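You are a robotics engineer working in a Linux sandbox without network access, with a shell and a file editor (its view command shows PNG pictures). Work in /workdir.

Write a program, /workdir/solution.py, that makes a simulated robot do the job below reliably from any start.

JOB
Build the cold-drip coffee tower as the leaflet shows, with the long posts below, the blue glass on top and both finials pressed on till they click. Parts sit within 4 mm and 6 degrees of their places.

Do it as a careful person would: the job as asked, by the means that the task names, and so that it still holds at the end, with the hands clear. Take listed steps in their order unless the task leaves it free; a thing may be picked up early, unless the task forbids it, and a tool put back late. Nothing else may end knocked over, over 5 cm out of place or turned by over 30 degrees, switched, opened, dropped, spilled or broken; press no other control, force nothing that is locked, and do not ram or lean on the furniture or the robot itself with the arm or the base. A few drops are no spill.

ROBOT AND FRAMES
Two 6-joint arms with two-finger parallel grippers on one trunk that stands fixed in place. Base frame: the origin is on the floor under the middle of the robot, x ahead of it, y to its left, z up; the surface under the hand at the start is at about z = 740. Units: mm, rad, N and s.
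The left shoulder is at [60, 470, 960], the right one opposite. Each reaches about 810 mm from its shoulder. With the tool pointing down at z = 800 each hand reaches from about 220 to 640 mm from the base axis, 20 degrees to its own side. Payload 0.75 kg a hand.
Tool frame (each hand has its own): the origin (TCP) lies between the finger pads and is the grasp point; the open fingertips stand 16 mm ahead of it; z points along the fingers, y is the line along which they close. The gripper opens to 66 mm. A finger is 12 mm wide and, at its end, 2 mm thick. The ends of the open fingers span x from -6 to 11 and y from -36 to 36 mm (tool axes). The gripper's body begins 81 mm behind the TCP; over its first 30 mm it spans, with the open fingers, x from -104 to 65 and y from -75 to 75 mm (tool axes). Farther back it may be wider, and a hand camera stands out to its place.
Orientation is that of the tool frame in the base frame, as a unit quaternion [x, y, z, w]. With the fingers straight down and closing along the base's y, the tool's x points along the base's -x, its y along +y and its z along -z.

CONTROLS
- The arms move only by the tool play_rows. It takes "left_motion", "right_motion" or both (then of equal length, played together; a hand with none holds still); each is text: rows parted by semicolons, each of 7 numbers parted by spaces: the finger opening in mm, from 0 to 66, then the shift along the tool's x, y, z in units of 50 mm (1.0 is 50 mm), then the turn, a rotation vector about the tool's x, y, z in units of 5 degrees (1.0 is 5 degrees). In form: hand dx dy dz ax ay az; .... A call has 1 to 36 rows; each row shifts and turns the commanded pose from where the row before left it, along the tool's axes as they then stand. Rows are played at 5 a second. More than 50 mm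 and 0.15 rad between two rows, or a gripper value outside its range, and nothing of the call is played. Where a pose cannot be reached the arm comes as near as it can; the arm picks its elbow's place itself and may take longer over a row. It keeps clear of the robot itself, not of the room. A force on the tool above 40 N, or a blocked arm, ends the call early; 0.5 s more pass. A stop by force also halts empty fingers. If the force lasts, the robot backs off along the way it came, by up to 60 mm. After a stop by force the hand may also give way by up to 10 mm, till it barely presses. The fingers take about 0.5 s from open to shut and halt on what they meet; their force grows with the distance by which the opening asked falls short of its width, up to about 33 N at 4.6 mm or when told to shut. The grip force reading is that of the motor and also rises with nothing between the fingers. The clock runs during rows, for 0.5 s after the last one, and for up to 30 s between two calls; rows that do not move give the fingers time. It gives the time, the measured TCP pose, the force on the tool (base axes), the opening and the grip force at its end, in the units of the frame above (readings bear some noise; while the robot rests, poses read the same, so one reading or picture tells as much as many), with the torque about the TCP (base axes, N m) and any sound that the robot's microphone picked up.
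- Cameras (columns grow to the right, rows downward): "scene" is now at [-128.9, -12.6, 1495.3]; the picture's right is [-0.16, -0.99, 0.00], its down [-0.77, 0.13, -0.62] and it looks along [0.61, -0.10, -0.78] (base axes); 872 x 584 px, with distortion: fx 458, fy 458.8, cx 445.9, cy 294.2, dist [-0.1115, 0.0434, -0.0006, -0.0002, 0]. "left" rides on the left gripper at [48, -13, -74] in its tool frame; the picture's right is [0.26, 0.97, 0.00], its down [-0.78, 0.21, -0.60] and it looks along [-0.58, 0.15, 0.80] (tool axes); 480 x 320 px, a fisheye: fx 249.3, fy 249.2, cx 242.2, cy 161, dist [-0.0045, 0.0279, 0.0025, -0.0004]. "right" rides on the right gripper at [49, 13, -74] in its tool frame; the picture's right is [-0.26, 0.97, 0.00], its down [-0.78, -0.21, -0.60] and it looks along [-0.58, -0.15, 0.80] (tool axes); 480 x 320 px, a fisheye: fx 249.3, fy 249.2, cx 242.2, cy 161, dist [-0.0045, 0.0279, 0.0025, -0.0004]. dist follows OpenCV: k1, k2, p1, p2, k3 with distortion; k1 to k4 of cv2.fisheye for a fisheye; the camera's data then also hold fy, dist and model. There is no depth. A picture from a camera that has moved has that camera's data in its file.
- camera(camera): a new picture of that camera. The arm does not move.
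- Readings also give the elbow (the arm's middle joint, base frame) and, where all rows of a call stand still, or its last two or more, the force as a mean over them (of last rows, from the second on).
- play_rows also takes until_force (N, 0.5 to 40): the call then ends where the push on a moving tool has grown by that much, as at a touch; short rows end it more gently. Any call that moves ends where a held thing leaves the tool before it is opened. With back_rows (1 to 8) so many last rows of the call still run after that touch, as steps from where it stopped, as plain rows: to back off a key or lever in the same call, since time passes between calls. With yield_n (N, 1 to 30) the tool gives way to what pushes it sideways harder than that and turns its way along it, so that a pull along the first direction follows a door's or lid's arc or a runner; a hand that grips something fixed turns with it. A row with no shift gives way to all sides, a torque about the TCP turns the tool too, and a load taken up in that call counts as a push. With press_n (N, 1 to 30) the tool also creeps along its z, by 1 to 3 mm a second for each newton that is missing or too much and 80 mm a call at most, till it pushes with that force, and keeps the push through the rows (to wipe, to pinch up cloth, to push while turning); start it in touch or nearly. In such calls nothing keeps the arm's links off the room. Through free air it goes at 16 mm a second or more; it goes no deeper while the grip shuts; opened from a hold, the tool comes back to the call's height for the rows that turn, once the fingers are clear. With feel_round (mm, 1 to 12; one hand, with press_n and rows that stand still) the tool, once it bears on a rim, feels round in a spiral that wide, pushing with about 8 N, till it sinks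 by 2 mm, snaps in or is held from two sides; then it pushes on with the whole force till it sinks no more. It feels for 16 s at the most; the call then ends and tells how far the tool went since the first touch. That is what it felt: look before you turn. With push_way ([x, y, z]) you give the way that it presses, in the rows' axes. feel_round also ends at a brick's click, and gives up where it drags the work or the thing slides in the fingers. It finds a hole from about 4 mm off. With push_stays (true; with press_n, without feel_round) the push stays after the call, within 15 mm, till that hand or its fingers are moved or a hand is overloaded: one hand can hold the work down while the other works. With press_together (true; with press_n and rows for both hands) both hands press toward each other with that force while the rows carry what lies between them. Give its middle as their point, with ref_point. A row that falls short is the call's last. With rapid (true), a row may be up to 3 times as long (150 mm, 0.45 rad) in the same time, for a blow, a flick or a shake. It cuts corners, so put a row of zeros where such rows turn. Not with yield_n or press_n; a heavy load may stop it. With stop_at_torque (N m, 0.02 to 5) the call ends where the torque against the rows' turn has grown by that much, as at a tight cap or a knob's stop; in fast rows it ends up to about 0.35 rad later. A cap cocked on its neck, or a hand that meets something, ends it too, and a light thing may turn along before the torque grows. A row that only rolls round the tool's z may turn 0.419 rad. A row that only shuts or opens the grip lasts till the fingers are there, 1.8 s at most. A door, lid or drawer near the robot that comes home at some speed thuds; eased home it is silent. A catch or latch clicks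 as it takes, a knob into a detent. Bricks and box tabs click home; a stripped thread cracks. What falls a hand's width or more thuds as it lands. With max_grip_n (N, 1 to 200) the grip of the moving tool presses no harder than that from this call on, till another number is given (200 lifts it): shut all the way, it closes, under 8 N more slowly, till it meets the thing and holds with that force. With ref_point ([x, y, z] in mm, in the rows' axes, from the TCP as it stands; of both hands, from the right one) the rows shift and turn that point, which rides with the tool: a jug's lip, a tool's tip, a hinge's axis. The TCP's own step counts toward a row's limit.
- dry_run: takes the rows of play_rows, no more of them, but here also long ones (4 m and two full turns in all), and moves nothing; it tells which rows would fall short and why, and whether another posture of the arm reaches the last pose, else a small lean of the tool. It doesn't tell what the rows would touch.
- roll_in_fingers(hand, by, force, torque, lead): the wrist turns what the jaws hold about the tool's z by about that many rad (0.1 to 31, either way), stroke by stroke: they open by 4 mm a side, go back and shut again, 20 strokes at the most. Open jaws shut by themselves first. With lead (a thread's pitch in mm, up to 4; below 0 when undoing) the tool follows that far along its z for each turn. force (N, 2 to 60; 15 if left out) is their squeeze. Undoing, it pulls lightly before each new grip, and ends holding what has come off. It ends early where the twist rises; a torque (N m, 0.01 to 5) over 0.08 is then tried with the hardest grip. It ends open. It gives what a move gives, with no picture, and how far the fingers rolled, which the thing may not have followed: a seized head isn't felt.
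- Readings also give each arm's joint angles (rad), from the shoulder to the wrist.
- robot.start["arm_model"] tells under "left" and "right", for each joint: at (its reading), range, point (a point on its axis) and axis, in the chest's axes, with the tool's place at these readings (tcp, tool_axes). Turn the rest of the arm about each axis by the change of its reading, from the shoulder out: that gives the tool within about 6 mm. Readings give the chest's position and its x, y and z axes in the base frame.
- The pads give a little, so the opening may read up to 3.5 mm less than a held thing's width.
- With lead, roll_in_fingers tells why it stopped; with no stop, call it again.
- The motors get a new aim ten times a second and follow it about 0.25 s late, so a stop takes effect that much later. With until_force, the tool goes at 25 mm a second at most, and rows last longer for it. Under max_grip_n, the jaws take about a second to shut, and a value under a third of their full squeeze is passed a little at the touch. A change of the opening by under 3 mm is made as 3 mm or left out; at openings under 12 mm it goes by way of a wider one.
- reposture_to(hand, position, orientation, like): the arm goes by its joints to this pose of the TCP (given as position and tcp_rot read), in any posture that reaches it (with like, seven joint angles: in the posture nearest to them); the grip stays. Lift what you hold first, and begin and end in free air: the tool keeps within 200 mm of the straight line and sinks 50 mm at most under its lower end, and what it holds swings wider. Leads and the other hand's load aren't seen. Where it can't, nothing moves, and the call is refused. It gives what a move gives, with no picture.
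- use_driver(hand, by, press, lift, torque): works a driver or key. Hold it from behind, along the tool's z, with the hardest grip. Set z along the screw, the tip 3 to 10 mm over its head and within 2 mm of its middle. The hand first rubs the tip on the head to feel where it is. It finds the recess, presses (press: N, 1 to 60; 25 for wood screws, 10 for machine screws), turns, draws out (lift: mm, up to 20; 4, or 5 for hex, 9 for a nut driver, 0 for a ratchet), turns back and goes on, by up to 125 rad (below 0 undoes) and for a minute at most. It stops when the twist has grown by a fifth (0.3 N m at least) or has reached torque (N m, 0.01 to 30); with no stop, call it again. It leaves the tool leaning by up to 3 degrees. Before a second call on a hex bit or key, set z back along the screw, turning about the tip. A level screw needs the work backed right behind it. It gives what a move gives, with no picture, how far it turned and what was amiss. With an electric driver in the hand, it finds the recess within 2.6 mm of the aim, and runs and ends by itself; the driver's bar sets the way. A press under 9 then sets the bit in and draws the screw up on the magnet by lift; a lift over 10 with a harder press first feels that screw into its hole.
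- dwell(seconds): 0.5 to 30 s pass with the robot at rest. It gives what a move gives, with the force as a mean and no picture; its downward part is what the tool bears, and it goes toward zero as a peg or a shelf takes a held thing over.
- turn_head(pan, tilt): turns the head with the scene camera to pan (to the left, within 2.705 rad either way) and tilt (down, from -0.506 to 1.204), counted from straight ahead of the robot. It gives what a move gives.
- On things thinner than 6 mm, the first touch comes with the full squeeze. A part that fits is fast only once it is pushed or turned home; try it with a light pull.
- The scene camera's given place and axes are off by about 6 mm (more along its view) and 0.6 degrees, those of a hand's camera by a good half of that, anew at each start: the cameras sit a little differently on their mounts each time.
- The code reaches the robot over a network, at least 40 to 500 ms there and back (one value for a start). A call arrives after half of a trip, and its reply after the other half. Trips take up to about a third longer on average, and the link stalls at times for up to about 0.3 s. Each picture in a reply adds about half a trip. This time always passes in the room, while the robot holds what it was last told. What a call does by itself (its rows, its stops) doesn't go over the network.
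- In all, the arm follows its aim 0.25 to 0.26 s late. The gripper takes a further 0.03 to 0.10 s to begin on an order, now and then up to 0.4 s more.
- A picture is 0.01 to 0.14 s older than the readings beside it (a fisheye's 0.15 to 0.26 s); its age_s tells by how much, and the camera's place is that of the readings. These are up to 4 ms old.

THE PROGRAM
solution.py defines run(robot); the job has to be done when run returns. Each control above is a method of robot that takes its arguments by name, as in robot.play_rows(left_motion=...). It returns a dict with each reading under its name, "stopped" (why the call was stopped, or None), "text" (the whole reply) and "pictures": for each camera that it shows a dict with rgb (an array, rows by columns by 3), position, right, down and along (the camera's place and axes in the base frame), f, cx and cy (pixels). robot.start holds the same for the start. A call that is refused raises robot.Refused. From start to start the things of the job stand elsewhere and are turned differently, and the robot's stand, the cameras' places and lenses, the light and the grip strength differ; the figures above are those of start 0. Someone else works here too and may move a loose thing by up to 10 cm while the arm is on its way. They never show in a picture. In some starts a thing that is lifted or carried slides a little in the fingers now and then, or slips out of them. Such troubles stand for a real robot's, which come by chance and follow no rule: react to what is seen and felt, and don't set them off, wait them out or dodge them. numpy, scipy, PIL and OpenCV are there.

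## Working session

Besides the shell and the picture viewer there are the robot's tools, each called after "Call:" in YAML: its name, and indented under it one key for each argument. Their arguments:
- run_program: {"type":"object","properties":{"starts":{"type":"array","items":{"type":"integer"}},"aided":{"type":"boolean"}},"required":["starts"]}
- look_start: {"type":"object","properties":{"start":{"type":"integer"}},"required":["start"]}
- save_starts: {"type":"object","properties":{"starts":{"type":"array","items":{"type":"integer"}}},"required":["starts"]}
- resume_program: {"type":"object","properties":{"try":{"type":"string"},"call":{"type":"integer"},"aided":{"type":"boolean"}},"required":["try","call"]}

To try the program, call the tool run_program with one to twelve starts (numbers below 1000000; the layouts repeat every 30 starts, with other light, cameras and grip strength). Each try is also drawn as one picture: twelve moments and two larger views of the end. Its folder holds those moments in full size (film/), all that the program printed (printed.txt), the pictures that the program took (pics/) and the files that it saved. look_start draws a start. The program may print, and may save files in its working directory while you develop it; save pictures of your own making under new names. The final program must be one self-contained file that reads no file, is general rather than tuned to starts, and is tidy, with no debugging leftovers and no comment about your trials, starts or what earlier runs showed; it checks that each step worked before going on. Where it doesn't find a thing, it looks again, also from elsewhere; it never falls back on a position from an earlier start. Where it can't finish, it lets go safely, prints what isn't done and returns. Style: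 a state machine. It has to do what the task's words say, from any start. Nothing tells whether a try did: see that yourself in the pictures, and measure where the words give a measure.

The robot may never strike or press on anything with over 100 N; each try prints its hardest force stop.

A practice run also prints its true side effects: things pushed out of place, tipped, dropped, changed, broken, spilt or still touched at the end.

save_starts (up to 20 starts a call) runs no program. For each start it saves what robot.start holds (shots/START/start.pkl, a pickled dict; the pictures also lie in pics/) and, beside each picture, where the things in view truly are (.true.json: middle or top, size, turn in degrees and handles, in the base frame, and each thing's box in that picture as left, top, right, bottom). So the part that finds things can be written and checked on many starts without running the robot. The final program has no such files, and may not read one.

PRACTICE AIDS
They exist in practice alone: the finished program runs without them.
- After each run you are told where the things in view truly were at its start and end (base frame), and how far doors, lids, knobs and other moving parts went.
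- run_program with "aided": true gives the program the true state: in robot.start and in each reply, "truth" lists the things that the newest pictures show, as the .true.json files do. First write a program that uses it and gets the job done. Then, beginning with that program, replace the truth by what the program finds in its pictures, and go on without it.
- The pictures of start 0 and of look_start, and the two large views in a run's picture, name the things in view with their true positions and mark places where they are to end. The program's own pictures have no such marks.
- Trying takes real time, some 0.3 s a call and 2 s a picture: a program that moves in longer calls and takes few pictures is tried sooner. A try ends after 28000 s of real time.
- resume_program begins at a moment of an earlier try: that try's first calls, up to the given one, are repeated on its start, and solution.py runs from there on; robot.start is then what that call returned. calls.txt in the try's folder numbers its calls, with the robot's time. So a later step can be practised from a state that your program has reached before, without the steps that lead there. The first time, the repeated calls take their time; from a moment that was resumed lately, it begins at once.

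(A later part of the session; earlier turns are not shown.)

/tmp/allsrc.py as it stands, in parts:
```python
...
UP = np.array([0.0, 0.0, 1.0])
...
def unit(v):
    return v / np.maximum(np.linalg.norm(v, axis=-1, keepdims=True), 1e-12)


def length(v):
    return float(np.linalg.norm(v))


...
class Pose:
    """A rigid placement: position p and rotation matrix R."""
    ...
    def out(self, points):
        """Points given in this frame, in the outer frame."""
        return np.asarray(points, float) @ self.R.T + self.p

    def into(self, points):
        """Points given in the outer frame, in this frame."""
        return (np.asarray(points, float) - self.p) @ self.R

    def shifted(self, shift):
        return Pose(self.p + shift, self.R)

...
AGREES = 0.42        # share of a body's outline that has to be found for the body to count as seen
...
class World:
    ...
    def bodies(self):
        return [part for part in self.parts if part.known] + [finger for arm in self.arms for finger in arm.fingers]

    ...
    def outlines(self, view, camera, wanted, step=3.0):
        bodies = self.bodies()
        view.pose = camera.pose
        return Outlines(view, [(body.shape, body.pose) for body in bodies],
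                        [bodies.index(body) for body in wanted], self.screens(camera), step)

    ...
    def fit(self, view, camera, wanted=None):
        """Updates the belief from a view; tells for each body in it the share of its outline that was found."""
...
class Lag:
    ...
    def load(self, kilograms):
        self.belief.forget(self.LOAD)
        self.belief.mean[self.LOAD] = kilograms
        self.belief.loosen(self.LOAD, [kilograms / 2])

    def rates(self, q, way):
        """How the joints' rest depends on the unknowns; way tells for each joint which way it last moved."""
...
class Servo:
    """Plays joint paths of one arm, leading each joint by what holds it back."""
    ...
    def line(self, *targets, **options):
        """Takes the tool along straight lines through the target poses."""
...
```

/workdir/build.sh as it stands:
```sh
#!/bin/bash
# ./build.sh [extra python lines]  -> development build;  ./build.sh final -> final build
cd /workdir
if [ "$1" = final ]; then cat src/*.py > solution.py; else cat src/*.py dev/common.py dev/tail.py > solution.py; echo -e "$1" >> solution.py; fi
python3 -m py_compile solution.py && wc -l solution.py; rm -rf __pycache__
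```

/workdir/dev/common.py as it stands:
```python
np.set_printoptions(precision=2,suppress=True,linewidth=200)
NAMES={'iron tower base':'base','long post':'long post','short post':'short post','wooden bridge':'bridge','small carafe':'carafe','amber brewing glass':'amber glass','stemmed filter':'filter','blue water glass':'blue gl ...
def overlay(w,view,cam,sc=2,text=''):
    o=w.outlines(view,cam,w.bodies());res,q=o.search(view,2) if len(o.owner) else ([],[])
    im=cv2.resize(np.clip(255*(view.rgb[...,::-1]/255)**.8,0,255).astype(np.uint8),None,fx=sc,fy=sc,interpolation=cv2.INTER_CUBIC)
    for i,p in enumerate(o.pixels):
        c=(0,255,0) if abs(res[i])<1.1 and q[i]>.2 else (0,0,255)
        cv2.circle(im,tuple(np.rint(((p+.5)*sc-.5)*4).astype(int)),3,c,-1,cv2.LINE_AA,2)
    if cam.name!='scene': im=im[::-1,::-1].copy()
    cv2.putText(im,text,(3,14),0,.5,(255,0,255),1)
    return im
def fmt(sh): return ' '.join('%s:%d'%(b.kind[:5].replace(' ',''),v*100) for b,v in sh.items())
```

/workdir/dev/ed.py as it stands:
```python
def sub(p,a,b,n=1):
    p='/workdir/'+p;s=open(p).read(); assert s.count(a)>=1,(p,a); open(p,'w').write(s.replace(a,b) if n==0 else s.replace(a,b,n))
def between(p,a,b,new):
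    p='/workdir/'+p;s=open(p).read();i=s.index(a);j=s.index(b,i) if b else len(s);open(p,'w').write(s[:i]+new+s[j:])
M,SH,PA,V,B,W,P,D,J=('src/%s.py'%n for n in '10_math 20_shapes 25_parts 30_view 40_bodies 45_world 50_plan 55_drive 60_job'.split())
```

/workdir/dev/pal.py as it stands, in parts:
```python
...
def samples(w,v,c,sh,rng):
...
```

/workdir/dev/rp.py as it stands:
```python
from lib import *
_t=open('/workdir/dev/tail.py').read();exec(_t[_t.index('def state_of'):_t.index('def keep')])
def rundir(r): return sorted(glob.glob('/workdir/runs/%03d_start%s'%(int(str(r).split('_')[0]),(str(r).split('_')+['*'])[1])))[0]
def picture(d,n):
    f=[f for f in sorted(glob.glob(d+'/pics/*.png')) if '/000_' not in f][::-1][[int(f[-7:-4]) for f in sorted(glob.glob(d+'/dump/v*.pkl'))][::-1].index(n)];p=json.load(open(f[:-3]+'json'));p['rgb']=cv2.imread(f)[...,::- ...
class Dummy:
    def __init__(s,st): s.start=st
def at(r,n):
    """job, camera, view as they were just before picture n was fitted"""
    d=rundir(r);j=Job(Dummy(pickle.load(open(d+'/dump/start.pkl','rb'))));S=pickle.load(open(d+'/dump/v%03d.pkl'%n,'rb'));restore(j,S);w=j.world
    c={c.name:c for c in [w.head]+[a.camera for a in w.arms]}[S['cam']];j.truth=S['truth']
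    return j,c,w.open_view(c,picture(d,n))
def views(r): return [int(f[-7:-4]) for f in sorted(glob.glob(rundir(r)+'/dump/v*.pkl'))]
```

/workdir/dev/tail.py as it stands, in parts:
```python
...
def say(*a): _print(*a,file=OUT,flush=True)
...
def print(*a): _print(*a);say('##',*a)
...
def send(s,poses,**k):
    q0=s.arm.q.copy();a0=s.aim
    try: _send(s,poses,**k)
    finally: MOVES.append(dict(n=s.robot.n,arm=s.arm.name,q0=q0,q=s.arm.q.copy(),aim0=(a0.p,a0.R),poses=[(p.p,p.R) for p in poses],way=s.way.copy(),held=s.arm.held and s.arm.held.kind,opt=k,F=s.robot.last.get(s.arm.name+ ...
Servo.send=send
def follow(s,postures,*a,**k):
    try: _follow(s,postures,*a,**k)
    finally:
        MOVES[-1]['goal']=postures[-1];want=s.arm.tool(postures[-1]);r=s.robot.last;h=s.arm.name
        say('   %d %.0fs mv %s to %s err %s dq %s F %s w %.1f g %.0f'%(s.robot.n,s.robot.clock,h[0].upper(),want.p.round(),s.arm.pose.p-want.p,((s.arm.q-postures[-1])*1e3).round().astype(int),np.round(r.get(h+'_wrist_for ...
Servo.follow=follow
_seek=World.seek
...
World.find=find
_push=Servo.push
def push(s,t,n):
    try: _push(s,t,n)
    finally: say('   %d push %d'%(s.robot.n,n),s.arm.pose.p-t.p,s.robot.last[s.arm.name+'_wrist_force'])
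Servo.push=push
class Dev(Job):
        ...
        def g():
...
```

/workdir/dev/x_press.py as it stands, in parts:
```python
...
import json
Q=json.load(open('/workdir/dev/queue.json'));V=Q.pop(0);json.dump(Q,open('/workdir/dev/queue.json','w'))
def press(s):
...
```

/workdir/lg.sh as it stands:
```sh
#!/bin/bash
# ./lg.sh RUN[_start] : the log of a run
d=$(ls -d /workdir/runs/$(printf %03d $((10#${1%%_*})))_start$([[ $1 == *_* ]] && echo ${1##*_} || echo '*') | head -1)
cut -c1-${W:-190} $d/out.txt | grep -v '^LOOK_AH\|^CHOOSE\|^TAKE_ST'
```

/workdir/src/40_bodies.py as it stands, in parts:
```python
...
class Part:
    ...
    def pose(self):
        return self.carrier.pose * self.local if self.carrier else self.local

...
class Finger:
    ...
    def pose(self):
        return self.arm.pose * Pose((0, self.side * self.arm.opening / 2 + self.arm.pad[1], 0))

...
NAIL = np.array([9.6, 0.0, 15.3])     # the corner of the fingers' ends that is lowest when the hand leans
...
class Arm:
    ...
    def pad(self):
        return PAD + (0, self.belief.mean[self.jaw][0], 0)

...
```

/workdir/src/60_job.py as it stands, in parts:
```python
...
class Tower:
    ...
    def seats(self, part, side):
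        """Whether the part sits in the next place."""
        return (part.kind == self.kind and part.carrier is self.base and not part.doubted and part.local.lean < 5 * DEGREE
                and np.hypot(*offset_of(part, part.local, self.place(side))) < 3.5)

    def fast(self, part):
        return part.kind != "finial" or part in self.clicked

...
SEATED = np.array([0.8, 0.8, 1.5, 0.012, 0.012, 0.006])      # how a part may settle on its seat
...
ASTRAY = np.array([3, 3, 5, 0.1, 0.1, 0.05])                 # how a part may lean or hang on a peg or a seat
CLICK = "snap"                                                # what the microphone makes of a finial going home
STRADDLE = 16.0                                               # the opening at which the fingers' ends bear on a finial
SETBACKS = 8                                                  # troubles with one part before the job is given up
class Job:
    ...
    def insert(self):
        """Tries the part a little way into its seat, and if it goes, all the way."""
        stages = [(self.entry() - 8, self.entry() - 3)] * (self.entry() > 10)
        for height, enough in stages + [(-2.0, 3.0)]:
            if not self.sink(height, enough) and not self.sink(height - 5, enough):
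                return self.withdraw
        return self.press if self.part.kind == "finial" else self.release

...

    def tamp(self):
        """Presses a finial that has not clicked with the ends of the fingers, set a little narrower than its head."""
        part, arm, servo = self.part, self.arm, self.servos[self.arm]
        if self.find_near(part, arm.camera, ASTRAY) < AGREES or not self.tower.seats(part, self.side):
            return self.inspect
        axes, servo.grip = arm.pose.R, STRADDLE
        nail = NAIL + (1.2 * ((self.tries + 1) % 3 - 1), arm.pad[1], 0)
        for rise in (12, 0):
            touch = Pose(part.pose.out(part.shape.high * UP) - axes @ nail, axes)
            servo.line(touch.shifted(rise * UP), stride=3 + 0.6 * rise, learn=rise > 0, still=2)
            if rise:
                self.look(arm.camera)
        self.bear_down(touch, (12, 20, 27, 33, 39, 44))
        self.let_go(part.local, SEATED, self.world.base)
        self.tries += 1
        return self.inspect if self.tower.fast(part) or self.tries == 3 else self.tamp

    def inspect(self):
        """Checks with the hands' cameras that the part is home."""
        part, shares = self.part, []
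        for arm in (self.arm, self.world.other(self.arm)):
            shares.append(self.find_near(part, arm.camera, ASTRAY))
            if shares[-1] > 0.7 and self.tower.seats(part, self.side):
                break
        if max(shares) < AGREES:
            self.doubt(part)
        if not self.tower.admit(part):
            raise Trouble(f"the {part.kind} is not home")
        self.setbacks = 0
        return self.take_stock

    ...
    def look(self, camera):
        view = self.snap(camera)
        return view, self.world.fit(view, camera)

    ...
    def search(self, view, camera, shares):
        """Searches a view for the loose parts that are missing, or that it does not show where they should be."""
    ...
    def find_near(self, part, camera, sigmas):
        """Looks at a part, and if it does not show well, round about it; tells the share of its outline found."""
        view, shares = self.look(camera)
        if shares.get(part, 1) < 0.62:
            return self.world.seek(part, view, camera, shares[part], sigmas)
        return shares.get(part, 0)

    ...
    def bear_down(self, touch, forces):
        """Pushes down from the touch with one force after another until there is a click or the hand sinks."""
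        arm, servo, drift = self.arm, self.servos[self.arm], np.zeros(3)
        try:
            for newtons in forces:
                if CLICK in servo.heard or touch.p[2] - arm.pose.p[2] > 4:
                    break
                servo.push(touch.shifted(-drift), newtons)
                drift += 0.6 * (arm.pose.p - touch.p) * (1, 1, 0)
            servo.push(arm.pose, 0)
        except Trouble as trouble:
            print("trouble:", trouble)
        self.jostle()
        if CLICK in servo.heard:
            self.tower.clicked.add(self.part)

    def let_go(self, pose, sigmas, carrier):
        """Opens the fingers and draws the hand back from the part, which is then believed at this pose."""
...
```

```bash
cd /workdir; ./lg.sh 33_5 | grep ' mv ' | sed -n '1,9p' | cut -c1-150; python3 - <<'EOF'
import sys;sys.path.insert(0,'/workdir/dev')
from ed import *
sub('dev/tail.py',"""    finally: say('   %d push %d'%(s.robot.n,n),s.arm.pose.p-t.p,s.robot.last[s.arm.name+'_wrist_force'])""",
"""    finally:
        f=unit(t.R[:,2]*(1,1,0));A=np.array([f,np.cross(UP,f),UP])
        if n and not PUSH: PUSH.append(t.p)
        T=[u for u in s.robot.truth or [] if u['centre'][2]>820 and length(np.array(u['centre'][:2])-t.p[:2])<45]
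        if len(PUSH)<2: PUSH.append({u['name']:np.array(u['centre']) for u in T})
        o=PUSH[0] if len(PUSH)==2 else t.p
        say('   %d push %d'%(s.robot.n,n),'aim',A@(t.p-o),'at',A@(s.arm.pose.p-o),'F',A@s.robot.last[s.arm.name+'_wrist_force'],'w',s.arm.opening,' '.join('%s%s/%d'%(u['name'][0],(A@(u['centre']-PUSH[-1].get(u['name'],0))).round().astype(int),u['tilt']) for u in T))
        if not n: PUSH.clear()""")
sub('dev/tail.py','_push=Servo.push','_push=Servo.push;PUSH=[]')
EOF
./build.sh "STOP_AT=10\nRESUME=('021_start5','s283_tamp')"
```

```text
   285 570s mv R to [ 443.   22. 1016.] err [0.7 0.3 0.1] dq [ 0  3 -5 -4  3 -1] F [-6 -8 -2] w 16.2 g 0
   287 574s mv R to [ 443.   22. 1004.] err [ 0.9 -0.5  0.8] dq [-1  1 -5 -6  6  9] F [0 1 3] w 16.2 g 0
   295 589s mv R to [ 416.   -9. 1020.] err [-0.1  0.3 -0.1] dq [ 0  0  0 -1 -1  0] F [6 8 0] w 39.5 g 0
   297 593s mv R to [ 444.   23. 1016.] err [0.5 1.5 1.3] dq [ -1   6 -15   7  10  -7] F [-6 -7 -3] w 15.5 g 0
   299 597s mv R to [ 444.   24. 1005.] err [ 1.1 -1.2 -0.3] dq [-2 -1  2 -5 -1  6] F [8 9 0] w 15.5 g 0
   308 615s mv R to [ 418.   -3. 1044.] err [-1.  -0.8  0.8] dq [ 1 -4  2  0  4  1] F [6 8 0] w 40.0 g 0
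   310 619s mv R to [ 443.   22. 1015.] err [-1.3 -1.5 -0.1] dq [  1  -9  16  -5 -10   5] F [-5 -7 -1] w 16.0 g 0
   312 623s mv R to [ 443.   22. 1004.] err [ 0.1 -0.2  0.6] dq [ 1  0 -2 -4  3  4] F [1 1 4] w 16.0 g 0
   319 637s mv R to [ 420.   -9. 1043.] err [-0.   0.4 -2.4] dq [ 0  3  2  0 -3 -1] F [6 8 0] w 40.2 g 0
2240 solution.py
```

Call:
resume_program:
  try: "021_start5"
  call: 283
  aided: true

```text
start 5: the program ran to its end; ended at 590 s after 13 calls; force stops 0; side effects: none; picture: runs/034_start5/film.png
truly, at the start (base frame, mm): iron tower base middle [395.0, -21.0, 759.0], turned 38.0 degrees; long post middle [560.0, 210.0, 817.0], turned -73.0 degrees; short post middle [590.0, 115.0, 797.0], turned -73.0 degrees; wooden bridge middle [265.0, 199.0, 746.0], turned -77.0 degrees; long post middle [575.0, 162.0, 817.0], turned -73.0 degrees; short post middle [604.0, 67.0, 797.0], turned -73.0 degrees; wooden bridge middle [385.0, 245.0, 746.0], turned -99.0 degrees; small carafe middle [339.0, -453.0, 778.0], turned 122.0 degrees; amber brewing glass middle [409.0, -291.0, 769.0], turned -44.0 degrees; stemmed filter middle [299.0, -304.0, 774.0], turned 169.0 degrees; blue water glass middle [517.0, -177.0, 780.0], turned 174.0 degrees; wooden lid middle [236.0, -181.0, 755.0], turned -50.0 degrees; brass finial middle [235.0, 39.0, 752.0], turned 99.0 degrees; brass finial middle [569.0, -16.0, 752.0], turned 87.0 degrees; peg board middle [582.0, 139.0, 752.0], turned -73.0 degrees
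truly, at the end (base frame, mm): iron tower base middle [395.0, -21.0, 759.0], turned 38.0 degrees; long post middle [342.0, -63.0, 827.0], turned -119.0 degrees; short post middle [448.0, 21.0, 924.0], turned -82.0 degrees; wooden bridge middle [396.0, -20.0, 871.0], turned -142.0 degrees; long post middle [449.0, 21.0, 827.0], turned -94.0 degrees; short post middle [342.0, -63.0, 924.0], turned -105.0 degrees; wooden bridge middle [395.0, -21.0, 955.0], turned -142.0 degrees; small carafe middle [396.0, -20.0, 798.0], turned 172.0 degrees; amber brewing glass middle [395.0, -20.0, 886.0], turned -18.0 degrees; stemmed filter middle [396.0, -19.0, 895.0], turned -176.0 degrees; blue water glass middle [517.0, -177.0, 780.0], turned 174.0 degrees; wooden lid middle [236.0, -181.0, 755.0], turned -50.0 degrees; brass finial middle [235.0, 39.0, 752.0], turned 99.0 degrees; brass finial middle [448.0, 21.0, 973.0], turned 77.0 degrees; peg board middle [581.0, 139.0, 752.0], turned -73.0 degrees
```

```bash
cd /workdir; ./lg.sh 34_5 | grep -v 'find ' | cut -c1-190
```

```text
TAMP [9] call 283 t 0 real 2 
   284 look R finia 88 | err [-3.3  4.9  0.2] tilt 0 | mean 94 of 6 
   285 570s mv R to [ 443.   22. 1016.] err [1.2 0.3 0.4] dq [-2  1 -1  3 -6 -5] F [-5 -5 -1] w 16.2 g 0
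   286 look R finia 85 | err [-3.5  4.8  0.2] tilt 0 | mean 97 of 6 
   287 574s mv R to [ 443.   22. 1004.] err [ 0.5 -0.7  0.8] dq [-1 -1 -1 -1  4  0] F [0 1 3] w 16.2 g 0
   288 push 12 aim [0. 0. 0.] at [-0.1  0.3 -0.6] F [-2.1 -1.  12.2] w 17.0 s[0 0 0]/0 l[0 0 0]/0 b[0 0 0]/0
   289 push 20 aim [ 0.1 -0.2  0. ] at [-0.5 -1.2 -2.3] F [-3.6 -0.7 15.4] w 18.0 s[0 0 0]/0 l[0 0 0]/0 b[-1 -1 -1]/6
   290 push 27 aim [0.4 0.5 0. ] at [-0.6 -2.2 -2.6] F [-4.1 -0.4 20.8] w 18.0 s[0 0 0]/1 l[0 0 0]/0 b[ 0 -1 -1]/6
   291 push 33 aim [0.7 1.8 0. ] at [-0.3 -2.5 -2.9] F [-1.1 -1.  25. ] w 18.0 s[0 0 0]/1 l[0 0 0]/0 b[-1 -2 -1]/6
   extra 292 {'heard': 'snap'}
   292 push 39 aim [0.9 3.4 0. ] at [ -2.8   1.4 -24.9] F [ 6.3  0.4 22.4] w 20.8 s[-1  1  0]/1 l[0 0 0]/0 b[-1  2 -1]/2
   293 push 0 aim [ -2.8   1.4 -24.9] at [ -3.3   1.5 -25.1] F [-0.1  0.  -0.8] w 20.0 s[-1  2  0]/1 l[-1  1  0]/0 b[-3  2 -1]/1
   295 590s mv R to [ 417.   -9. 1020.] err [ 1.  -0.5  0.5] dq [-2 -1  1  1 -3 -2] F [6 7 0] w 40.0 g 0
INSPECT [9] call 295 t 590 real 75 
   296 look R finia 85 | err [-3.1  5.1  0.1] tilt 0 | mean 91 of 6 
   seated finial [-0.2  0.2 -0.7] lean 0.1
END real 77 /workdir/runs/034_start5 True
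```

```bash
cd /workdir; cat > /tmp/e.py <<'EOF'
import sys;sys.path.insert(0,'/workdir/dev')
from ed import *
between(J,'    def tamp(self):','    def inspect(self):','''    def tamp(self):
        """Presses a finial that has not clicked with the ends of both fingers, each time a little elsewhere."""
        part, arm, servo = self.part, self.arm, self.servos[self.arm]
        if self.find_near(part, arm.camera, ASTRAY) < AGREES or not self.tower.seats(part, self.side):
            return self.inspect
        axes, servo.grip = arm.pose.R, STRADDLE
        nail = NAIL + (1.2 * ((self.tries + 1) % 3 - 1), arm.pad[1], 0)
        for rise in (12, 0):
            touch = Pose(part.pose.out(part.shape.high * UP) - axes @ nail, axes)
            servo.line(touch.shifted(rise * UP), stride=3 + 0.6 * rise, learn=rise > 0, still=2)
            for watcher in self.world.arms * (rise > 0):
                self.look(watcher.camera)
        self.bear_down(touch, (10, 18, 25, 31, 37, 43))
        self.let_go(part.local, SEATED, self.world.base)
        self.tries += 1
        return self.inspect if self.tower.fast(part) or self.tries == 6 else self.tamp

''')
sub(J,'''                if CLICK in servo.heard or touch.p[2] - arm.pose.p[2] > 4:''','''                if CLICK in servo.heard or length(touch.p - arm.pose.p) > 4.5:''')
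sub(J,'until there is a click or the hand sinks.','until there is a click or the hand slides away.')
sub(J,'''STRADDLE = 16.0                                               # the opening at which the fingers' ends bear on a finial''','''STRADDLE = 8.5                                                # the opening at which both fingers bear on a finial's top''')
EOF
python3 /tmp/e.py; ./build.sh "STOP_AT=11\nRESUME=('021_start5','s283_tamp')"
```

```text
2240 solution.py
```

Call:
resume_program:
  try: "021_start5"
  call: 283
  aided: true

```text
start 5: the program ran to its end; ended at 679 s after 58 calls; force stops 0; side effects: none; picture: runs/035_start5/film.png
truly, at the start (base frame, mm): iron tower base middle [395.0, -21.0, 759.0], turned 38.0 degrees; long post middle [560.0, 210.0, 817.0], turned -73.0 degrees; short post middle [590.0, 115.0, 797.0], turned -73.0 degrees; wooden bridge middle [265.0, 199.0, 746.0], turned -77.0 degrees; long post middle [575.0, 162.0, 817.0], turned -73.0 degrees; short post middle [604.0, 67.0, 797.0], turned -73.0 degrees; wooden bridge middle [385.0, 245.0, 746.0], turned -99.0 degrees; small carafe middle [339.0, -453.0, 778.0], turned 122.0 degrees; amber brewing glass middle [409.0, -291.0, 769.0], turned -44.0 degrees; stemmed filter middle [299.0, -304.0, 774.0], turned 169.0 degrees; blue water glass middle [517.0, -177.0, 780.0], turned 174.0 degrees; wooden lid middle [236.0, -181.0, 755.0], turned -50.0 degrees; brass finial middle [235.0, 39.0, 752.0], turned 99.0 degrees; brass finial middle [569.0, -16.0, 752.0], turned 87.0 degrees; peg board middle [582.0, 139.0, 752.0], turned -73.0 degrees
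truly, at the end (base frame, mm): iron tower base middle [395.0, -21.0, 759.0], turned 38.0 degrees; long post middle [342.0, -63.0, 827.0], turned -119.0 degrees; short post middle [449.0, 21.0, 924.0], turned -82.0 degrees; wooden bridge middle [396.0, -20.0, 871.0], turned -142.0 degrees; long post middle [449.0, 21.0, 827.0], turned -94.0 degrees; short post middle [341.0, -63.0, 924.0], turned -105.0 degrees; wooden bridge middle [394.0, -21.0, 954.0], turned -142.0 degrees; small carafe middle [396.0, -20.0, 798.0], turned 172.0 degrees; amber brewing glass middle [395.0, -20.0, 886.0], turned -18.0 degrees; stemmed filter middle [395.0, -19.0, 895.0], turned -176.0 degrees; blue water glass middle [517.0, -177.0, 780.0], turned 174.0 degrees; wooden lid middle [236.0, -181.0, 755.0], turned -50.0 degrees; brass finial middle [341.0, -63.0, 973.0], turned -8.0 degrees; brass finial middle [449.0, 21.0, 973.0], turned 76.0 degrees; peg board middle [581.0, 139.0, 752.0], turned -73.0 degrees
```

```bash
cd /workdir; ./lg.sh 35_5 | grep -v 'find ' | cut -c1-190 | grep -v ' mv '
```

```text
TAMP [9] call 283 t 0 real 2 
   284 look R finia 88 | err [-3.3  4.9  0.2] tilt 0 | mean 94 of 6 
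   286 look L finia 70 | err [-3.   5.3 -0. ] tilt 0 | mean 89 of 11 finge:44
   287 look R finia 81 | err [-3.   5.2 -0.1] tilt 0 | mean 96 of 6 
   289 push 10 aim [0. 0. 0.] at [0.  0.6 0.2] F [-3.9 -1.  10.5] w 8.5 s[0 0 0]/0 l[0 0 0]/0 b[0 0 0]/0
   290 push 18 aim [-0.  -0.4  0. ] at [0.6 0.9 0.2] F [ 1.7 -1.2 16.3] w 8.5 s[0 0 0]/0 l[0 0 0]/0 b[0 0 0]/0
   291 push 25 aim [-0.4 -0.9  0. ] at [ 0.7 -0.2  0.2] F [-0.1 -0.1 20.8] w 8.5 s[0 0 0]/0 l[0 0 0]/0 b[0 0 0]/0
   292 push 31 aim [-0.8 -0.8  0. ] at [ 0.6 -0.5 -0.7] F [ 1.4  0.2 24.1] w 8.5 s[0 0 0]/0 l[0 0 0]/0 b[-1 -1 -1]/3
   extra 293 {'heard': 'snap'}
   293 push 37 aim [-1.1 -0.5  0. ] at [ 0.2 -0.6 -1.1] F [ 0.  -0.5 30.2] w 8.5 s[0 0 0]/0 l[0 0 0]/0 b[ 0  0 -1]/0
   294 push 0 aim [ 0.2 -0.6 -1.1] at [-0.7 -0.8 -0.5] F [-3.5 -0.2 -2.1] w 8.5 s[0 0 0]/0 l[0 0 0]/0 b[ 0  0 -1]/0
INSPECT [9] call 296 t 591 real 78 
   297 look R finia 83 | err [-3.2  5.1 -0. ] tilt 0 | mean 94 of 6 
   seated finial [ 0.2 -0.5 -0.8] lean 0.2
   298 look S finia 87 | err [-3.2  5.2 -0.2] tilt 0 | mean 90 of 16 
APPROACH [10] call 298 t 591 real 86 finial right pitch 10 w 21 side -1 stop None at [231.8  43.1 740. ]
   300 look R finia 100 | err [-3.2  4.2  0. ] tilt 0 | mean 85 of 3 
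   302 look R finia 94 | err [-3.2  4.2  0. ] tilt 0 | mean 93 of 3 
GRASP [10] call 304 t 610 real 107 
   307 look R finia 79 | err [-3.6  4.7 -0.2] tilt 0 | mean 85 of 3 
CARRY [10] call 307 t 614 real 114 
ALIGN [10] call 309 t 623 real 129 
   310 look R finia 73 off [ 0.1  0.1 32.8] (0.1) sig [0.7 0.6 1.1] lean 0.7 inhand [ 1.2 -0.1  1.4] | err [-2.9  4.9  0.6] tilt 1 | mean 79 of 10 long:28
   311 look L finia 72 off [-0.2 -0.2 33.6] (0.3) sig [0.4 0.4 0.5] lean 1.0 inhand [ 1.7 -0.   0.6] | err [-3.2  4.5  0.4] tilt 1 | mean 79 of 18 filte:0 finge:45
   313 look R finia 72 off [ 0.8  0.  17. ] (0.9) sig [0.4 0.4 0.5] lean 0.2 inhand [1.8 0.  0.5] | err [-3.2  3.9  0.8] tilt 2 | mean 76 of 11 long:26 short:25
   314 look L finia 72 off [ 0.8  0.  17. ] (0.8) sig [0.4 0.3 0.4] lean 0.2 inhand [ 1.7 -0.   0.5] | err [-3.2  4.   1.8] tilt 2 | mean 81 of 18 filte:0 finge:59
INSERT [10] call 314 t 627 real 146 
   316 look R finia 74 off [ 0.6 -0.4  3.4] (0.7) sig [0.5 0.5 0.8] lean 1.6 inhand [2.1 0.  0.4] | err [-2.7  4.1  1.2] tilt 2 | mean 81 of 11 long:52 short:46
   317 look L finia 37 off [ 0.6 -0.4  3.5] (0.7) sig [0.5 0.5 0.8] lean 1.6 inhand [2.1 0.  0.4] | err [-2.8  4.2  1.3] tilt 2 | mean 80 of 18 finia:37 filte:0
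      seek finial 37 -> 51 moved [-0.2 -0.3 -0.2] turned 4.8
   319 look R finia 65 off [ 0.5 -0.3  1.1] (0.6) sig [0.9 0.7 0.9] lean 3.0 inhand [1.8 0.  0.7] | err [-3.2  4.1  0.9] tilt 1 | mean 86 of 10 
   320 look L finia 63 off [ 0.5 -0.4  1. ] (0.6) sig [0.6 0.6 0.6] lean 2.6 inhand [ 1.6 -0.1  0.9] | err [-2.1  4.3  0.8] tilt 1 | mean 87 of 17 
PRESS [10] call 320 t 638 real 197 
   321 push 12 aim [0. 0. 0.] at [-0.7 -0.2 -0.6] F [ 2.5 -0.3 14.1] w 20.2 l[0 0 0]/0 s[0 0 0]/0 b[0 0 0]/1
   322 push 19 aim [0.4 0.1 0. ] at [-0.7 -0.  -0.6] F [ 0.3 -0.5 17.2] w 20.2 l[0 0 0]/0 s[0 0 0]/0 b[0 0 0]/1
   323 push 25 aim [0.9 0.1 0. ] at [-0.5  0.2 -0.7] F [-5.1 -1.1 18.7] w 20.2 l[0 0 0]/0 s[0 0 0]/0 b[1 1 0]/1
   324 push 31 aim [1.2 0.  0. ] at [-0.4  0.7 -1.8] F [-3.6 -0.4 22.5] w 20.2 l[0 0 0]/0 s[0 0 0]/0 b[0 1 0]/0
   325 push 36 aim [ 1.4 -0.4  0. ] at [-0.7  0.6 -3.1] F [ 0.7  0.2 23.2] w 20.2 l[0 0 0]/0 s[0 0 0]/0 b[0 1 0]/0
   326 push 0 aim [-0.6  0.6 -3.1] at [-1.1  0.1 -3.3] F [-3.7 -1.1 -3.6] w 20.0 l[0 0 0]/0 s[0 0 0]/1 b[0 0 0]/0
RELEASE [10] call 326 t 652 real 265 
TAMP [10] call 328 t 656 real 273 
   329 look R finia 74 | err [-2.2  4.4  0.5] tilt 0 | mean 84 of 13 long:28 short:46
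   331 look L finia 69 | err [-2.3  4.3  0.5] tilt 0 | mean 88 of 17 
   332 look R finia 73 | err [-2.3  4.3  0.5] tilt 0 | mean 81 of 11 short:29
   334 push 10 aim [0. 0. 0.] at [ 0.1  0.1 -0.7] F [-0.5  0.5 11.6] w 8.0 l[0 0 0]/0 s[0 0 0]/0 b[0 0 0]/0
   335 push 18 aim [-0.1 -0.1  0. ] at [-0.3 -0.1 -0.8] F [-0.1  0.1 17.6] w 8.0 l[0 0 0]/0 s[0 0 0]/0 b[-1 -1  0]/1
   336 push 25 aim [ 0.1 -0.   0. ] at [-0.2  0.  -0.9] F [-2.8 -1.1 21. ] w 8.0 l[0 0 0]/0 s[0 0 0]/0 b[0 0 0]/1
   extra 337 {'heard': 'snap'}
   337 push 31 aim [ 0.2 -0.   0. ] at [ 0.4 -0.3 -1.6] F [ 6.3 -0.1 29.9] w 8.0 l[0 0 0]/0 s[0 0 0]/0 b[ 1 -1 -1]/1
   338 push 0 aim [ 0.4 -0.3 -1.6] at [-1.7 -0.2 -1.2] F [1.3 0.3 1.6] w 8.0 l[0 0 0]/0 s[-1 -1  0]/1 b[-2 -1 -1]/1
INSPECT [10] call 340 t 678 real 353 
   341 look R finia 78 | err [-2.5  3.9  1.5] tilt 0 | mean 86 of 12 short:37
   seated finial [-0.   0.2  0.7] lean 0.0
END real 355 /workdir/runs/035_start5 True
```

```bash
cd /workdir/dev; cat > resid.py <<'EOF'
from rp import *
from pal import samples
from multiprocessing import Pool
def one(a):
    r,n=a
    try: j,c,v=at(r,n)
    except Exception as e: return None
    w=j.world
    if w.bare_table is None and not all(a.calibrated for a in w.arms): return None
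    sh=w.fit(v,c);B=w.bodies();rows=[]
    good=[b for b in B if sh.get(b,0)>.45]
    if c.name!='scene' and good:
        o=w.outlines(v,c,good,2.0)
        if len(o.owner):
            res,q=o.search(v,3.0);far=np.linalg.norm(o.world-v.pose.p,axis=1)
            for k in np.unique(o.owner):
                b=B[k];m=o.owner==k;P=b.pose.into(o.world[m]);eye=b.pose.into(v.pose.p)
                # outward direction in the part's frame
                R=np.einsum('pi,pik->pk',o.normal[m],o.rates[m][:,:,:3]);N=unit(R)@b.pose.R
                if b.kind=='finger': P=P*(1,b.side,1);N=N*(1,b.side,1)
                kind=b.kind+('' if b.kind!='finger' else ' own' if b.arm.camera is c else ' other')
                rows.append((kind,np.c_[P,N,res[m]/np.linalg.norm(R,axis=1),q[m],far[m],res[m]]))
    S=samples(w,v,c,{b:x for b,x in sh.items() if x>.45},np.random.default_rng(n))
    return rows,S,[(b.kind,getattr(b,'carrier',0) in w.arms,c.name=='scene',x) for b,x in sh.items()]
if __name__=='__main__':
    jobs=[(r,n) for r in sys.argv[1:] for n in views(r) if not (r=='21_5' and n>287)]
    R=[r for r in Pool(2).map(one,jobs,8) if r]
    D={}
    for rows,_,_ in R:
        for k,a in rows: D.setdefault(k,[]).append(a)
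    pickle.dump(({k:np.vstack(a) for k,a in D.items()},[r[1] for r in R],sum((r[2] for r in R),[])),open('resid.pkl','wb'))
    rep=sum((r[2] for r in R),[])
    for k in sorted({k[:3] for k in rep}): x=[y[3] for y in rep if y[:3]==k];print(k,len(x),np.percentile(x,[3,10,25,50]))
EOF
export OMP_NUM_THREADS=1; time python3 resid.py 21_0 21_3 21_5 21_8 33_5
```

```text
('amber glass', False, False) 319 [0.65 0.81 0.88 0.94]
('amber glass', False, True) 53 [0.77 0.86 0.9  0.97]
('amber glass', True, False) 36 [0.83 0.85 0.9  0.93]
('base', False, False) 421 [0.68 0.79 0.87 0.93]
('base', False, True) 56 [0.72 0.76 0.78 0.81]
('blue glass', False, False) 291 [0.69 0.83 0.92 0.96]
('blue glass', False, True) 48 [0.93 0.97 0.99 1.  ]
('blue glass', True, False) 39 [0.79 0.81 0.83 0.84]
('board', False, False) 359 [0.84 0.93 0.98 1.  ]
('board', False, True) 50 [0.97 1.   1.   1.  ]
('bridge', False, False) 665 [0.72 0.85 0.92 0.96]
('bridge', False, True) 110 [0.9  0.92 0.96 1.  ]
('bridge', True, False) 77 [0.5  0.65 0.77 0.84]
('carafe', False, False) 214 [0.68 0.76 0.83 0.9 ]
('carafe', False, True) 43 [0.73 0.8  0.86 0.93]
('carafe', True, False) 30 [0.87 0.87 0.93 0.97]
('filter', False, False) 245 [0.37 0.51 0.7  0.87]
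('filter', False, True) 41 [0.47 0.54 0.7  0.99]
('filter', True, False) 32 [0.57 0.65 0.75 0.81]
('finger', False, False) 1861 [0.38 0.69 0.92 0.98]
('finger', False, True) 136 [0.62 0.7  0.8  1.  ]
('finial', False, False) 471 [0.72 0.82 0.91 1.  ]
('finial', False, True) 81 [0.86 0.91 1.   1.  ]
('finial', True, False) 76 [0.42 0.56 0.7  0.8 ]
('lid', False, False) 209 [0.63 0.76 0.83 0.88]
('lid', False, True) 54 [0.82 0.82 0.86 0.89]
('lid', True, False) 30 [0.5  0.6  0.63 0.72]
('long post', False, False) 454 [0.62 0.76 0.86 0.93]
('long post', False, True) 98 [0.74 0.79 0.86 0.91]
('long post', True, False) 91 [0.55 0.59 0.63 0.75]
('short post', False, False) 617 [0.72 0.84 0.92 0.96]
('short post', False, True) 96 [0.78 0.88 0.92 0.96]
('short post', True, False) 81 [0.5  0.51 0.57 0.67]
real	3m59.522s
user	7m40.467s
sys	0m4.419s
```

```bash
cd /workdir/dev; cat > resplot.py <<'EOF'
import pickle,numpy as np,sys
D,_,_=pickle.load(open('resid.pkl','rb'))
for k in sys.argv[1:]:
    A=D[k];A=A[A[:,8]<(210 if 'finger' in k else 170)];print('==',k,len(A))
    if 'finger' in k or k in('bridge','base','board'):
        keys=np.c_[np.sign(A[:,3]*(np.abs(A[:,3])>.6)),np.sign(A[:,4]*(np.abs(A[:,4])>.6)),np.sign(A[:,5]*(np.abs(A[:,5])>.6)),np.round(A[:,2]/10)*10] if 'finger' in k else np.c_[np.round(np.abs(A[:,0])/20)*20,np.round(A[:,2]),np.sign(A[:,5]*(np.abs(A[:,5])>.6))]
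    else:
        r=np.hypot(A[:,0],A[:,1]);nr=(A[:,0]*A[:,3]+A[:,1]*A[:,4])/r;zs=6 if 'post' in k else 2.5 if k in('finial','lid') else 6
        ang=np.round(np.degrees(np.arctan2(A[:,5],nr))/45)*45
        keys=np.c_[np.round(A[:,2]/zs)*zs,np.round(r/3)*3,ang]
    U,I=np.unique(keys,axis=0,return_inverse=True)
    for i,u in enumerate(U):
        a=A[I.ravel()==i];g=a[a[:,7]>.2]
        if len(a)>len(A)/130: print('  ',u,'n',len(a),'found %.2f'%(len(g)/len(a)),'res %s'%np.round(np.percentile(g[:,6],[25,50,75]),2) if len(g) else '')
EOF
python3 resplot.py finial lid 'short post' 'long post'
```

```text
== finial 7280
   [  0.   9. -45.] n 1189 found 0.83 res [-0.72 -0.39 -0.2 ]
   [0. 9. 0.] n 762 found 0.80 res [-0.26 -0.03  0.14]
   [2.5 9.  0. ] n 270 found 0.89 res [-0.04  0.23  0.43]
   [5. 9. 0.] n 295 found 0.94 res [-0.06  0.19  0.39]
   [7.5 9.  0. ] n 324 found 0.95 res [-0.03  0.13  0.35]
   [10.  9.  0.] n 202 found 0.92 res [0.01 0.16 0.28]
   [12.5  9.  -0. ] n 250 found 1.00 res [0.02 0.16 0.28]
   [15.  9. -0.] n 181 found 0.94 res [-0.03  0.12  0.4 ]
   [17.5  9.  -0. ] n 184 found 0.93 res [-0.01  0.2   0.32]
   [17.5 12.  -0. ] n 335 found 0.80 res [-0.05  0.15  0.25]
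   [20. 12.  0.] n 387 found 0.77 res [0.07 0.2  0.27]
   [22.5  9.  45. ] n 200 found 0.99 res [0.09 0.21 0.36]
   [22.5 12.   0. ] n 566 found 0.84 res [-0.03  0.05  0.19]
   [22.5 12.  45. ] n 673 found 0.92 res [-0.04  0.07  0.21]
   [25.  9. 45.] n 1215 found 0.98 res [-0.16 -0.02  0.1 ]
   [25.  9. 90.] n 246 found 1.00 res [-0.25 -0.13 -0.03]
== lid 3447
   [ -0.  27. -90.] n 115 found 0.97 res [-0.64 -0.46 -0.22]
   [ -0.  27. -45.] n 376 found 0.88 res [-1.1  -0.55 -0.24]
   [  7.5  30.  -45. ] n 200 found 0.98 res [-0.05  0.01  0.13]
   [ 7.5 30.  -0. ] n 423 found 1.00 res [-0.09 -0.02  0.07]
   [10. 30.  0.] n 57 found 1.00 res [0.04 0.13 0.2 ]
   [ 12.5   6.  -45. ] n 134 found 0.00 
   [12.5  6.   0. ] n 159 found 0.00 
   [ 12.5   6.  135. ] n 110 found 0.21 res [0.26 0.32 0.44]
   [12.5 30.   0. ] n 374 found 0.98 res [-0.05  0.04  0.14]
   [12.5 30.  45. ] n 549 found 0.96 res [-0.17 -0.06  0.04]
   [15.  6.  0.] n 58 found 0.14 res [-1.08  0.04  0.5 ]
   [17.5  6.   0. ] n 46 found 0.28 res [-1.08 -0.72 -0.32]
   [ 22.5   9.  -45. ] n 87 found 0.63 res [-0.05  0.05  0.17]
   [22.5  9.   0. ] n 87 found 0.87 res [-0.54  0.    0.27]
   [25.  9.  0.] n 92 found 0.75 res [-0.64 -0.04  0.45]
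   [27.5  9.   0. ] n 51 found 0.76 res [-0.04  0.06  0.24]
   [30.  9.  0.] n 103 found 0.91 res [-0.64  0.01  0.19]
   [30.  9. 45.] n 339 found 1.00 res [-0.25 -0.09  0.  ]
== short post 13451
   [ -0.   9. -45.] n 343 found 0.98 res [-0.32 -0.01  0.15]
   [-0.  9. -0.] n 448 found 0.95 res [0.1  0.24 0.39]
   [6. 9. 0.] n 386 found 0.95 res [0.19 0.34 0.5 ]
   [12.  9.  0.] n 398 found 0.95 res [0.14 0.36 0.49]
   [18.  9.  0.] n 238 found 0.64 res [0.1  0.31 0.47]
   [ 24.   9. -45.] n 657 found 0.97 res [0.33 0.57 0.73]
   [24.  9.  0.] n 770 found 0.98 res [0.17 0.27 0.4 ]
   [ 24.   9. 135.] n 329 found 0.97 res [-0.19 -0.04  0.06]
   [30.  9.  0.] n 543 found 0.99 res [0.12 0.21 0.29]
   [36.  9.  0.] n 576 found 0.99 res [0.14 0.22 0.28]
   [42.  9.  0.] n 560 found 0.97 res [0.12 0.22 0.28]
   [48.  9.  0.] n 515 found 0.92 res [0.07 0.2  0.27]
   [54.  9.  0.] n 533 found 0.77 res [0.12 0.21 0.28]
   [60.  9.  0.] n 589 found 0.62 res [0.13 0.22 0.28]
   [66.  9. -0.] n 582 found 0.57 res [0.15 0.23 0.28]
   [ 72.   6. -45.] n 191 found 0.33 res [-0.29 -0.19 -0.11]
   [72.  6.  0.] n 372 found 0.49 res [0.   0.17 0.25]
   [72.  6. 90.] n 167 found 0.86 res [0.11 0.33 0.55]
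   [ 72.   6. 135.] n 476 found 0.35 res [0.19 0.35 0.52]
   [72.  9. -0.] n 433 found 0.67 res [0.14 0.22 0.3 ]
   [72.  9. 45.] n 550 found 0.64 res [0.15 0.26 0.35]
   [72.  9. 90.] n 226 found 0.47 res [0.13 0.33 0.54]
   [78.  6.  0.] n 593 found 0.68 res [-0.05  0.07  0.26]
   [84.  6.  0.] n 707 found 0.78 res [-0.08 -0.01  0.09]
   [90.  6.  0.] n 733 found 0.81 res [-0.07  0.    0.11]
   [96.  3. 45.] n 584 found 0.86 res [0.07 0.17 0.27]
   [96.  3. 90.] n 444 found 0.95 res [0.05 0.16 0.26]
   [96.  6.  0.] n 195 found 0.92 res [-0.04  0.06  0.19]
   [96.  6. 45.] n 278 found 0.91 res [-0.01  0.08  0.19]
== long post 15408
   [ 0.  9. -0.] n 271 found 0.68 res [-0.09  0.06  0.25]
   [6. 9. 0.] n 233 found 0.58 res [-0.01  0.27  0.47]
   [12.  9.  0.] n 262 found 0.68 res [0.09 0.35 0.53]
   [ 24.   9. -45.] n 358 found 0.99 res [0.02 0.19 0.32]
   [24.  9.  0.] n 696 found 0.99 res [-0.05  0.13  0.3 ]
   [ 24.   9. 135.] n 223 found 0.98 res [-0.06  0.2   0.37]
   [30.  9.  0.] n 315 found 1.00 res [-0.07  0.08  0.2 ]
   [36.  9.  0.] n 484 found 1.00 res [-0.04  0.1   0.22]
   [42.  9.  0.] n 526 found 1.00 res [-0.01  0.13  0.23]
   [48.  9. -0.] n 579 found 0.99 res [0.01 0.13 0.24]
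   [54.  9.  0.] n 633 found 1.00 res [0.05 0.15 0.25]
   [60.  9.  0.] n 629 found 0.99 res [0.05 0.16 0.24]
   [66.  9. -0.] n 619 found 0.99 res [0.06 0.16 0.25]
   [72.  9.  0.] n 570 found 0.96 res [0.07 0.19 0.26]
   [78.  9.  0.] n 469 found 0.91 res [0.05 0.2  0.28]
   [84.  9.  0.] n 446 found 0.74 res [0.06 0.21 0.28]
   [90.  9.  0.] n 537 found 0.55 res [0.05 0.18 0.28]
   [96.  9.  0.] n 553 found 0.49 res [0.09 0.21 0.28]
   [102.   9.   0.] n 503 found 0.52 res [0.1  0.21 0.3 ]
   [108.   6. -45.] n 148 found 0.41 res [-0.07 -0.02  0.07]
   [108.   6.  -0.] n 666 found 0.52 res [-0.    0.09  0.24]
   [108.   6.  90.] n 234 found 0.65 res [-0.04  0.05  0.15]
   [108.   6. 135.] n 386 found 0.43 res [-0.03  0.07  0.21]
   [108.   9.  -0.] n 184 found 0.76 res [0.03 0.14 0.23]
   [108.   9.  45.] n 470 found 0.66 res [-0.15 -0.04  0.05]
   [108.   9.  90.] n 246 found 0.57 res [-0.21 -0.03  0.06]
   [114.   6.  -0.] n 547 found 0.77 res [-0.1  -0.    0.07]
   [120.   6.  -0.] n 712 found 0.82 res [-0.08  0.02  0.15]
   [126.   6.   0.] n 721 found 0.86 res [-0.07  0.02  0.21]
   [132.   3.  45.] n 367 found 0.85 res [0.02 0.18 0.33]
   [132.   3.  90.] n 333 found 0.81 res [0.04 0.16 0.38]
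   [132.   6.   0.] n 714 found 0.88 res [-0.05  0.04  0.16]
   [132.   6.  45.] n 345 found 0.94 res [-0.02  0.09  0.26]
   [138.   3.  90.] n 158 found 0.83 res [0.08 0.17 0.43]
```

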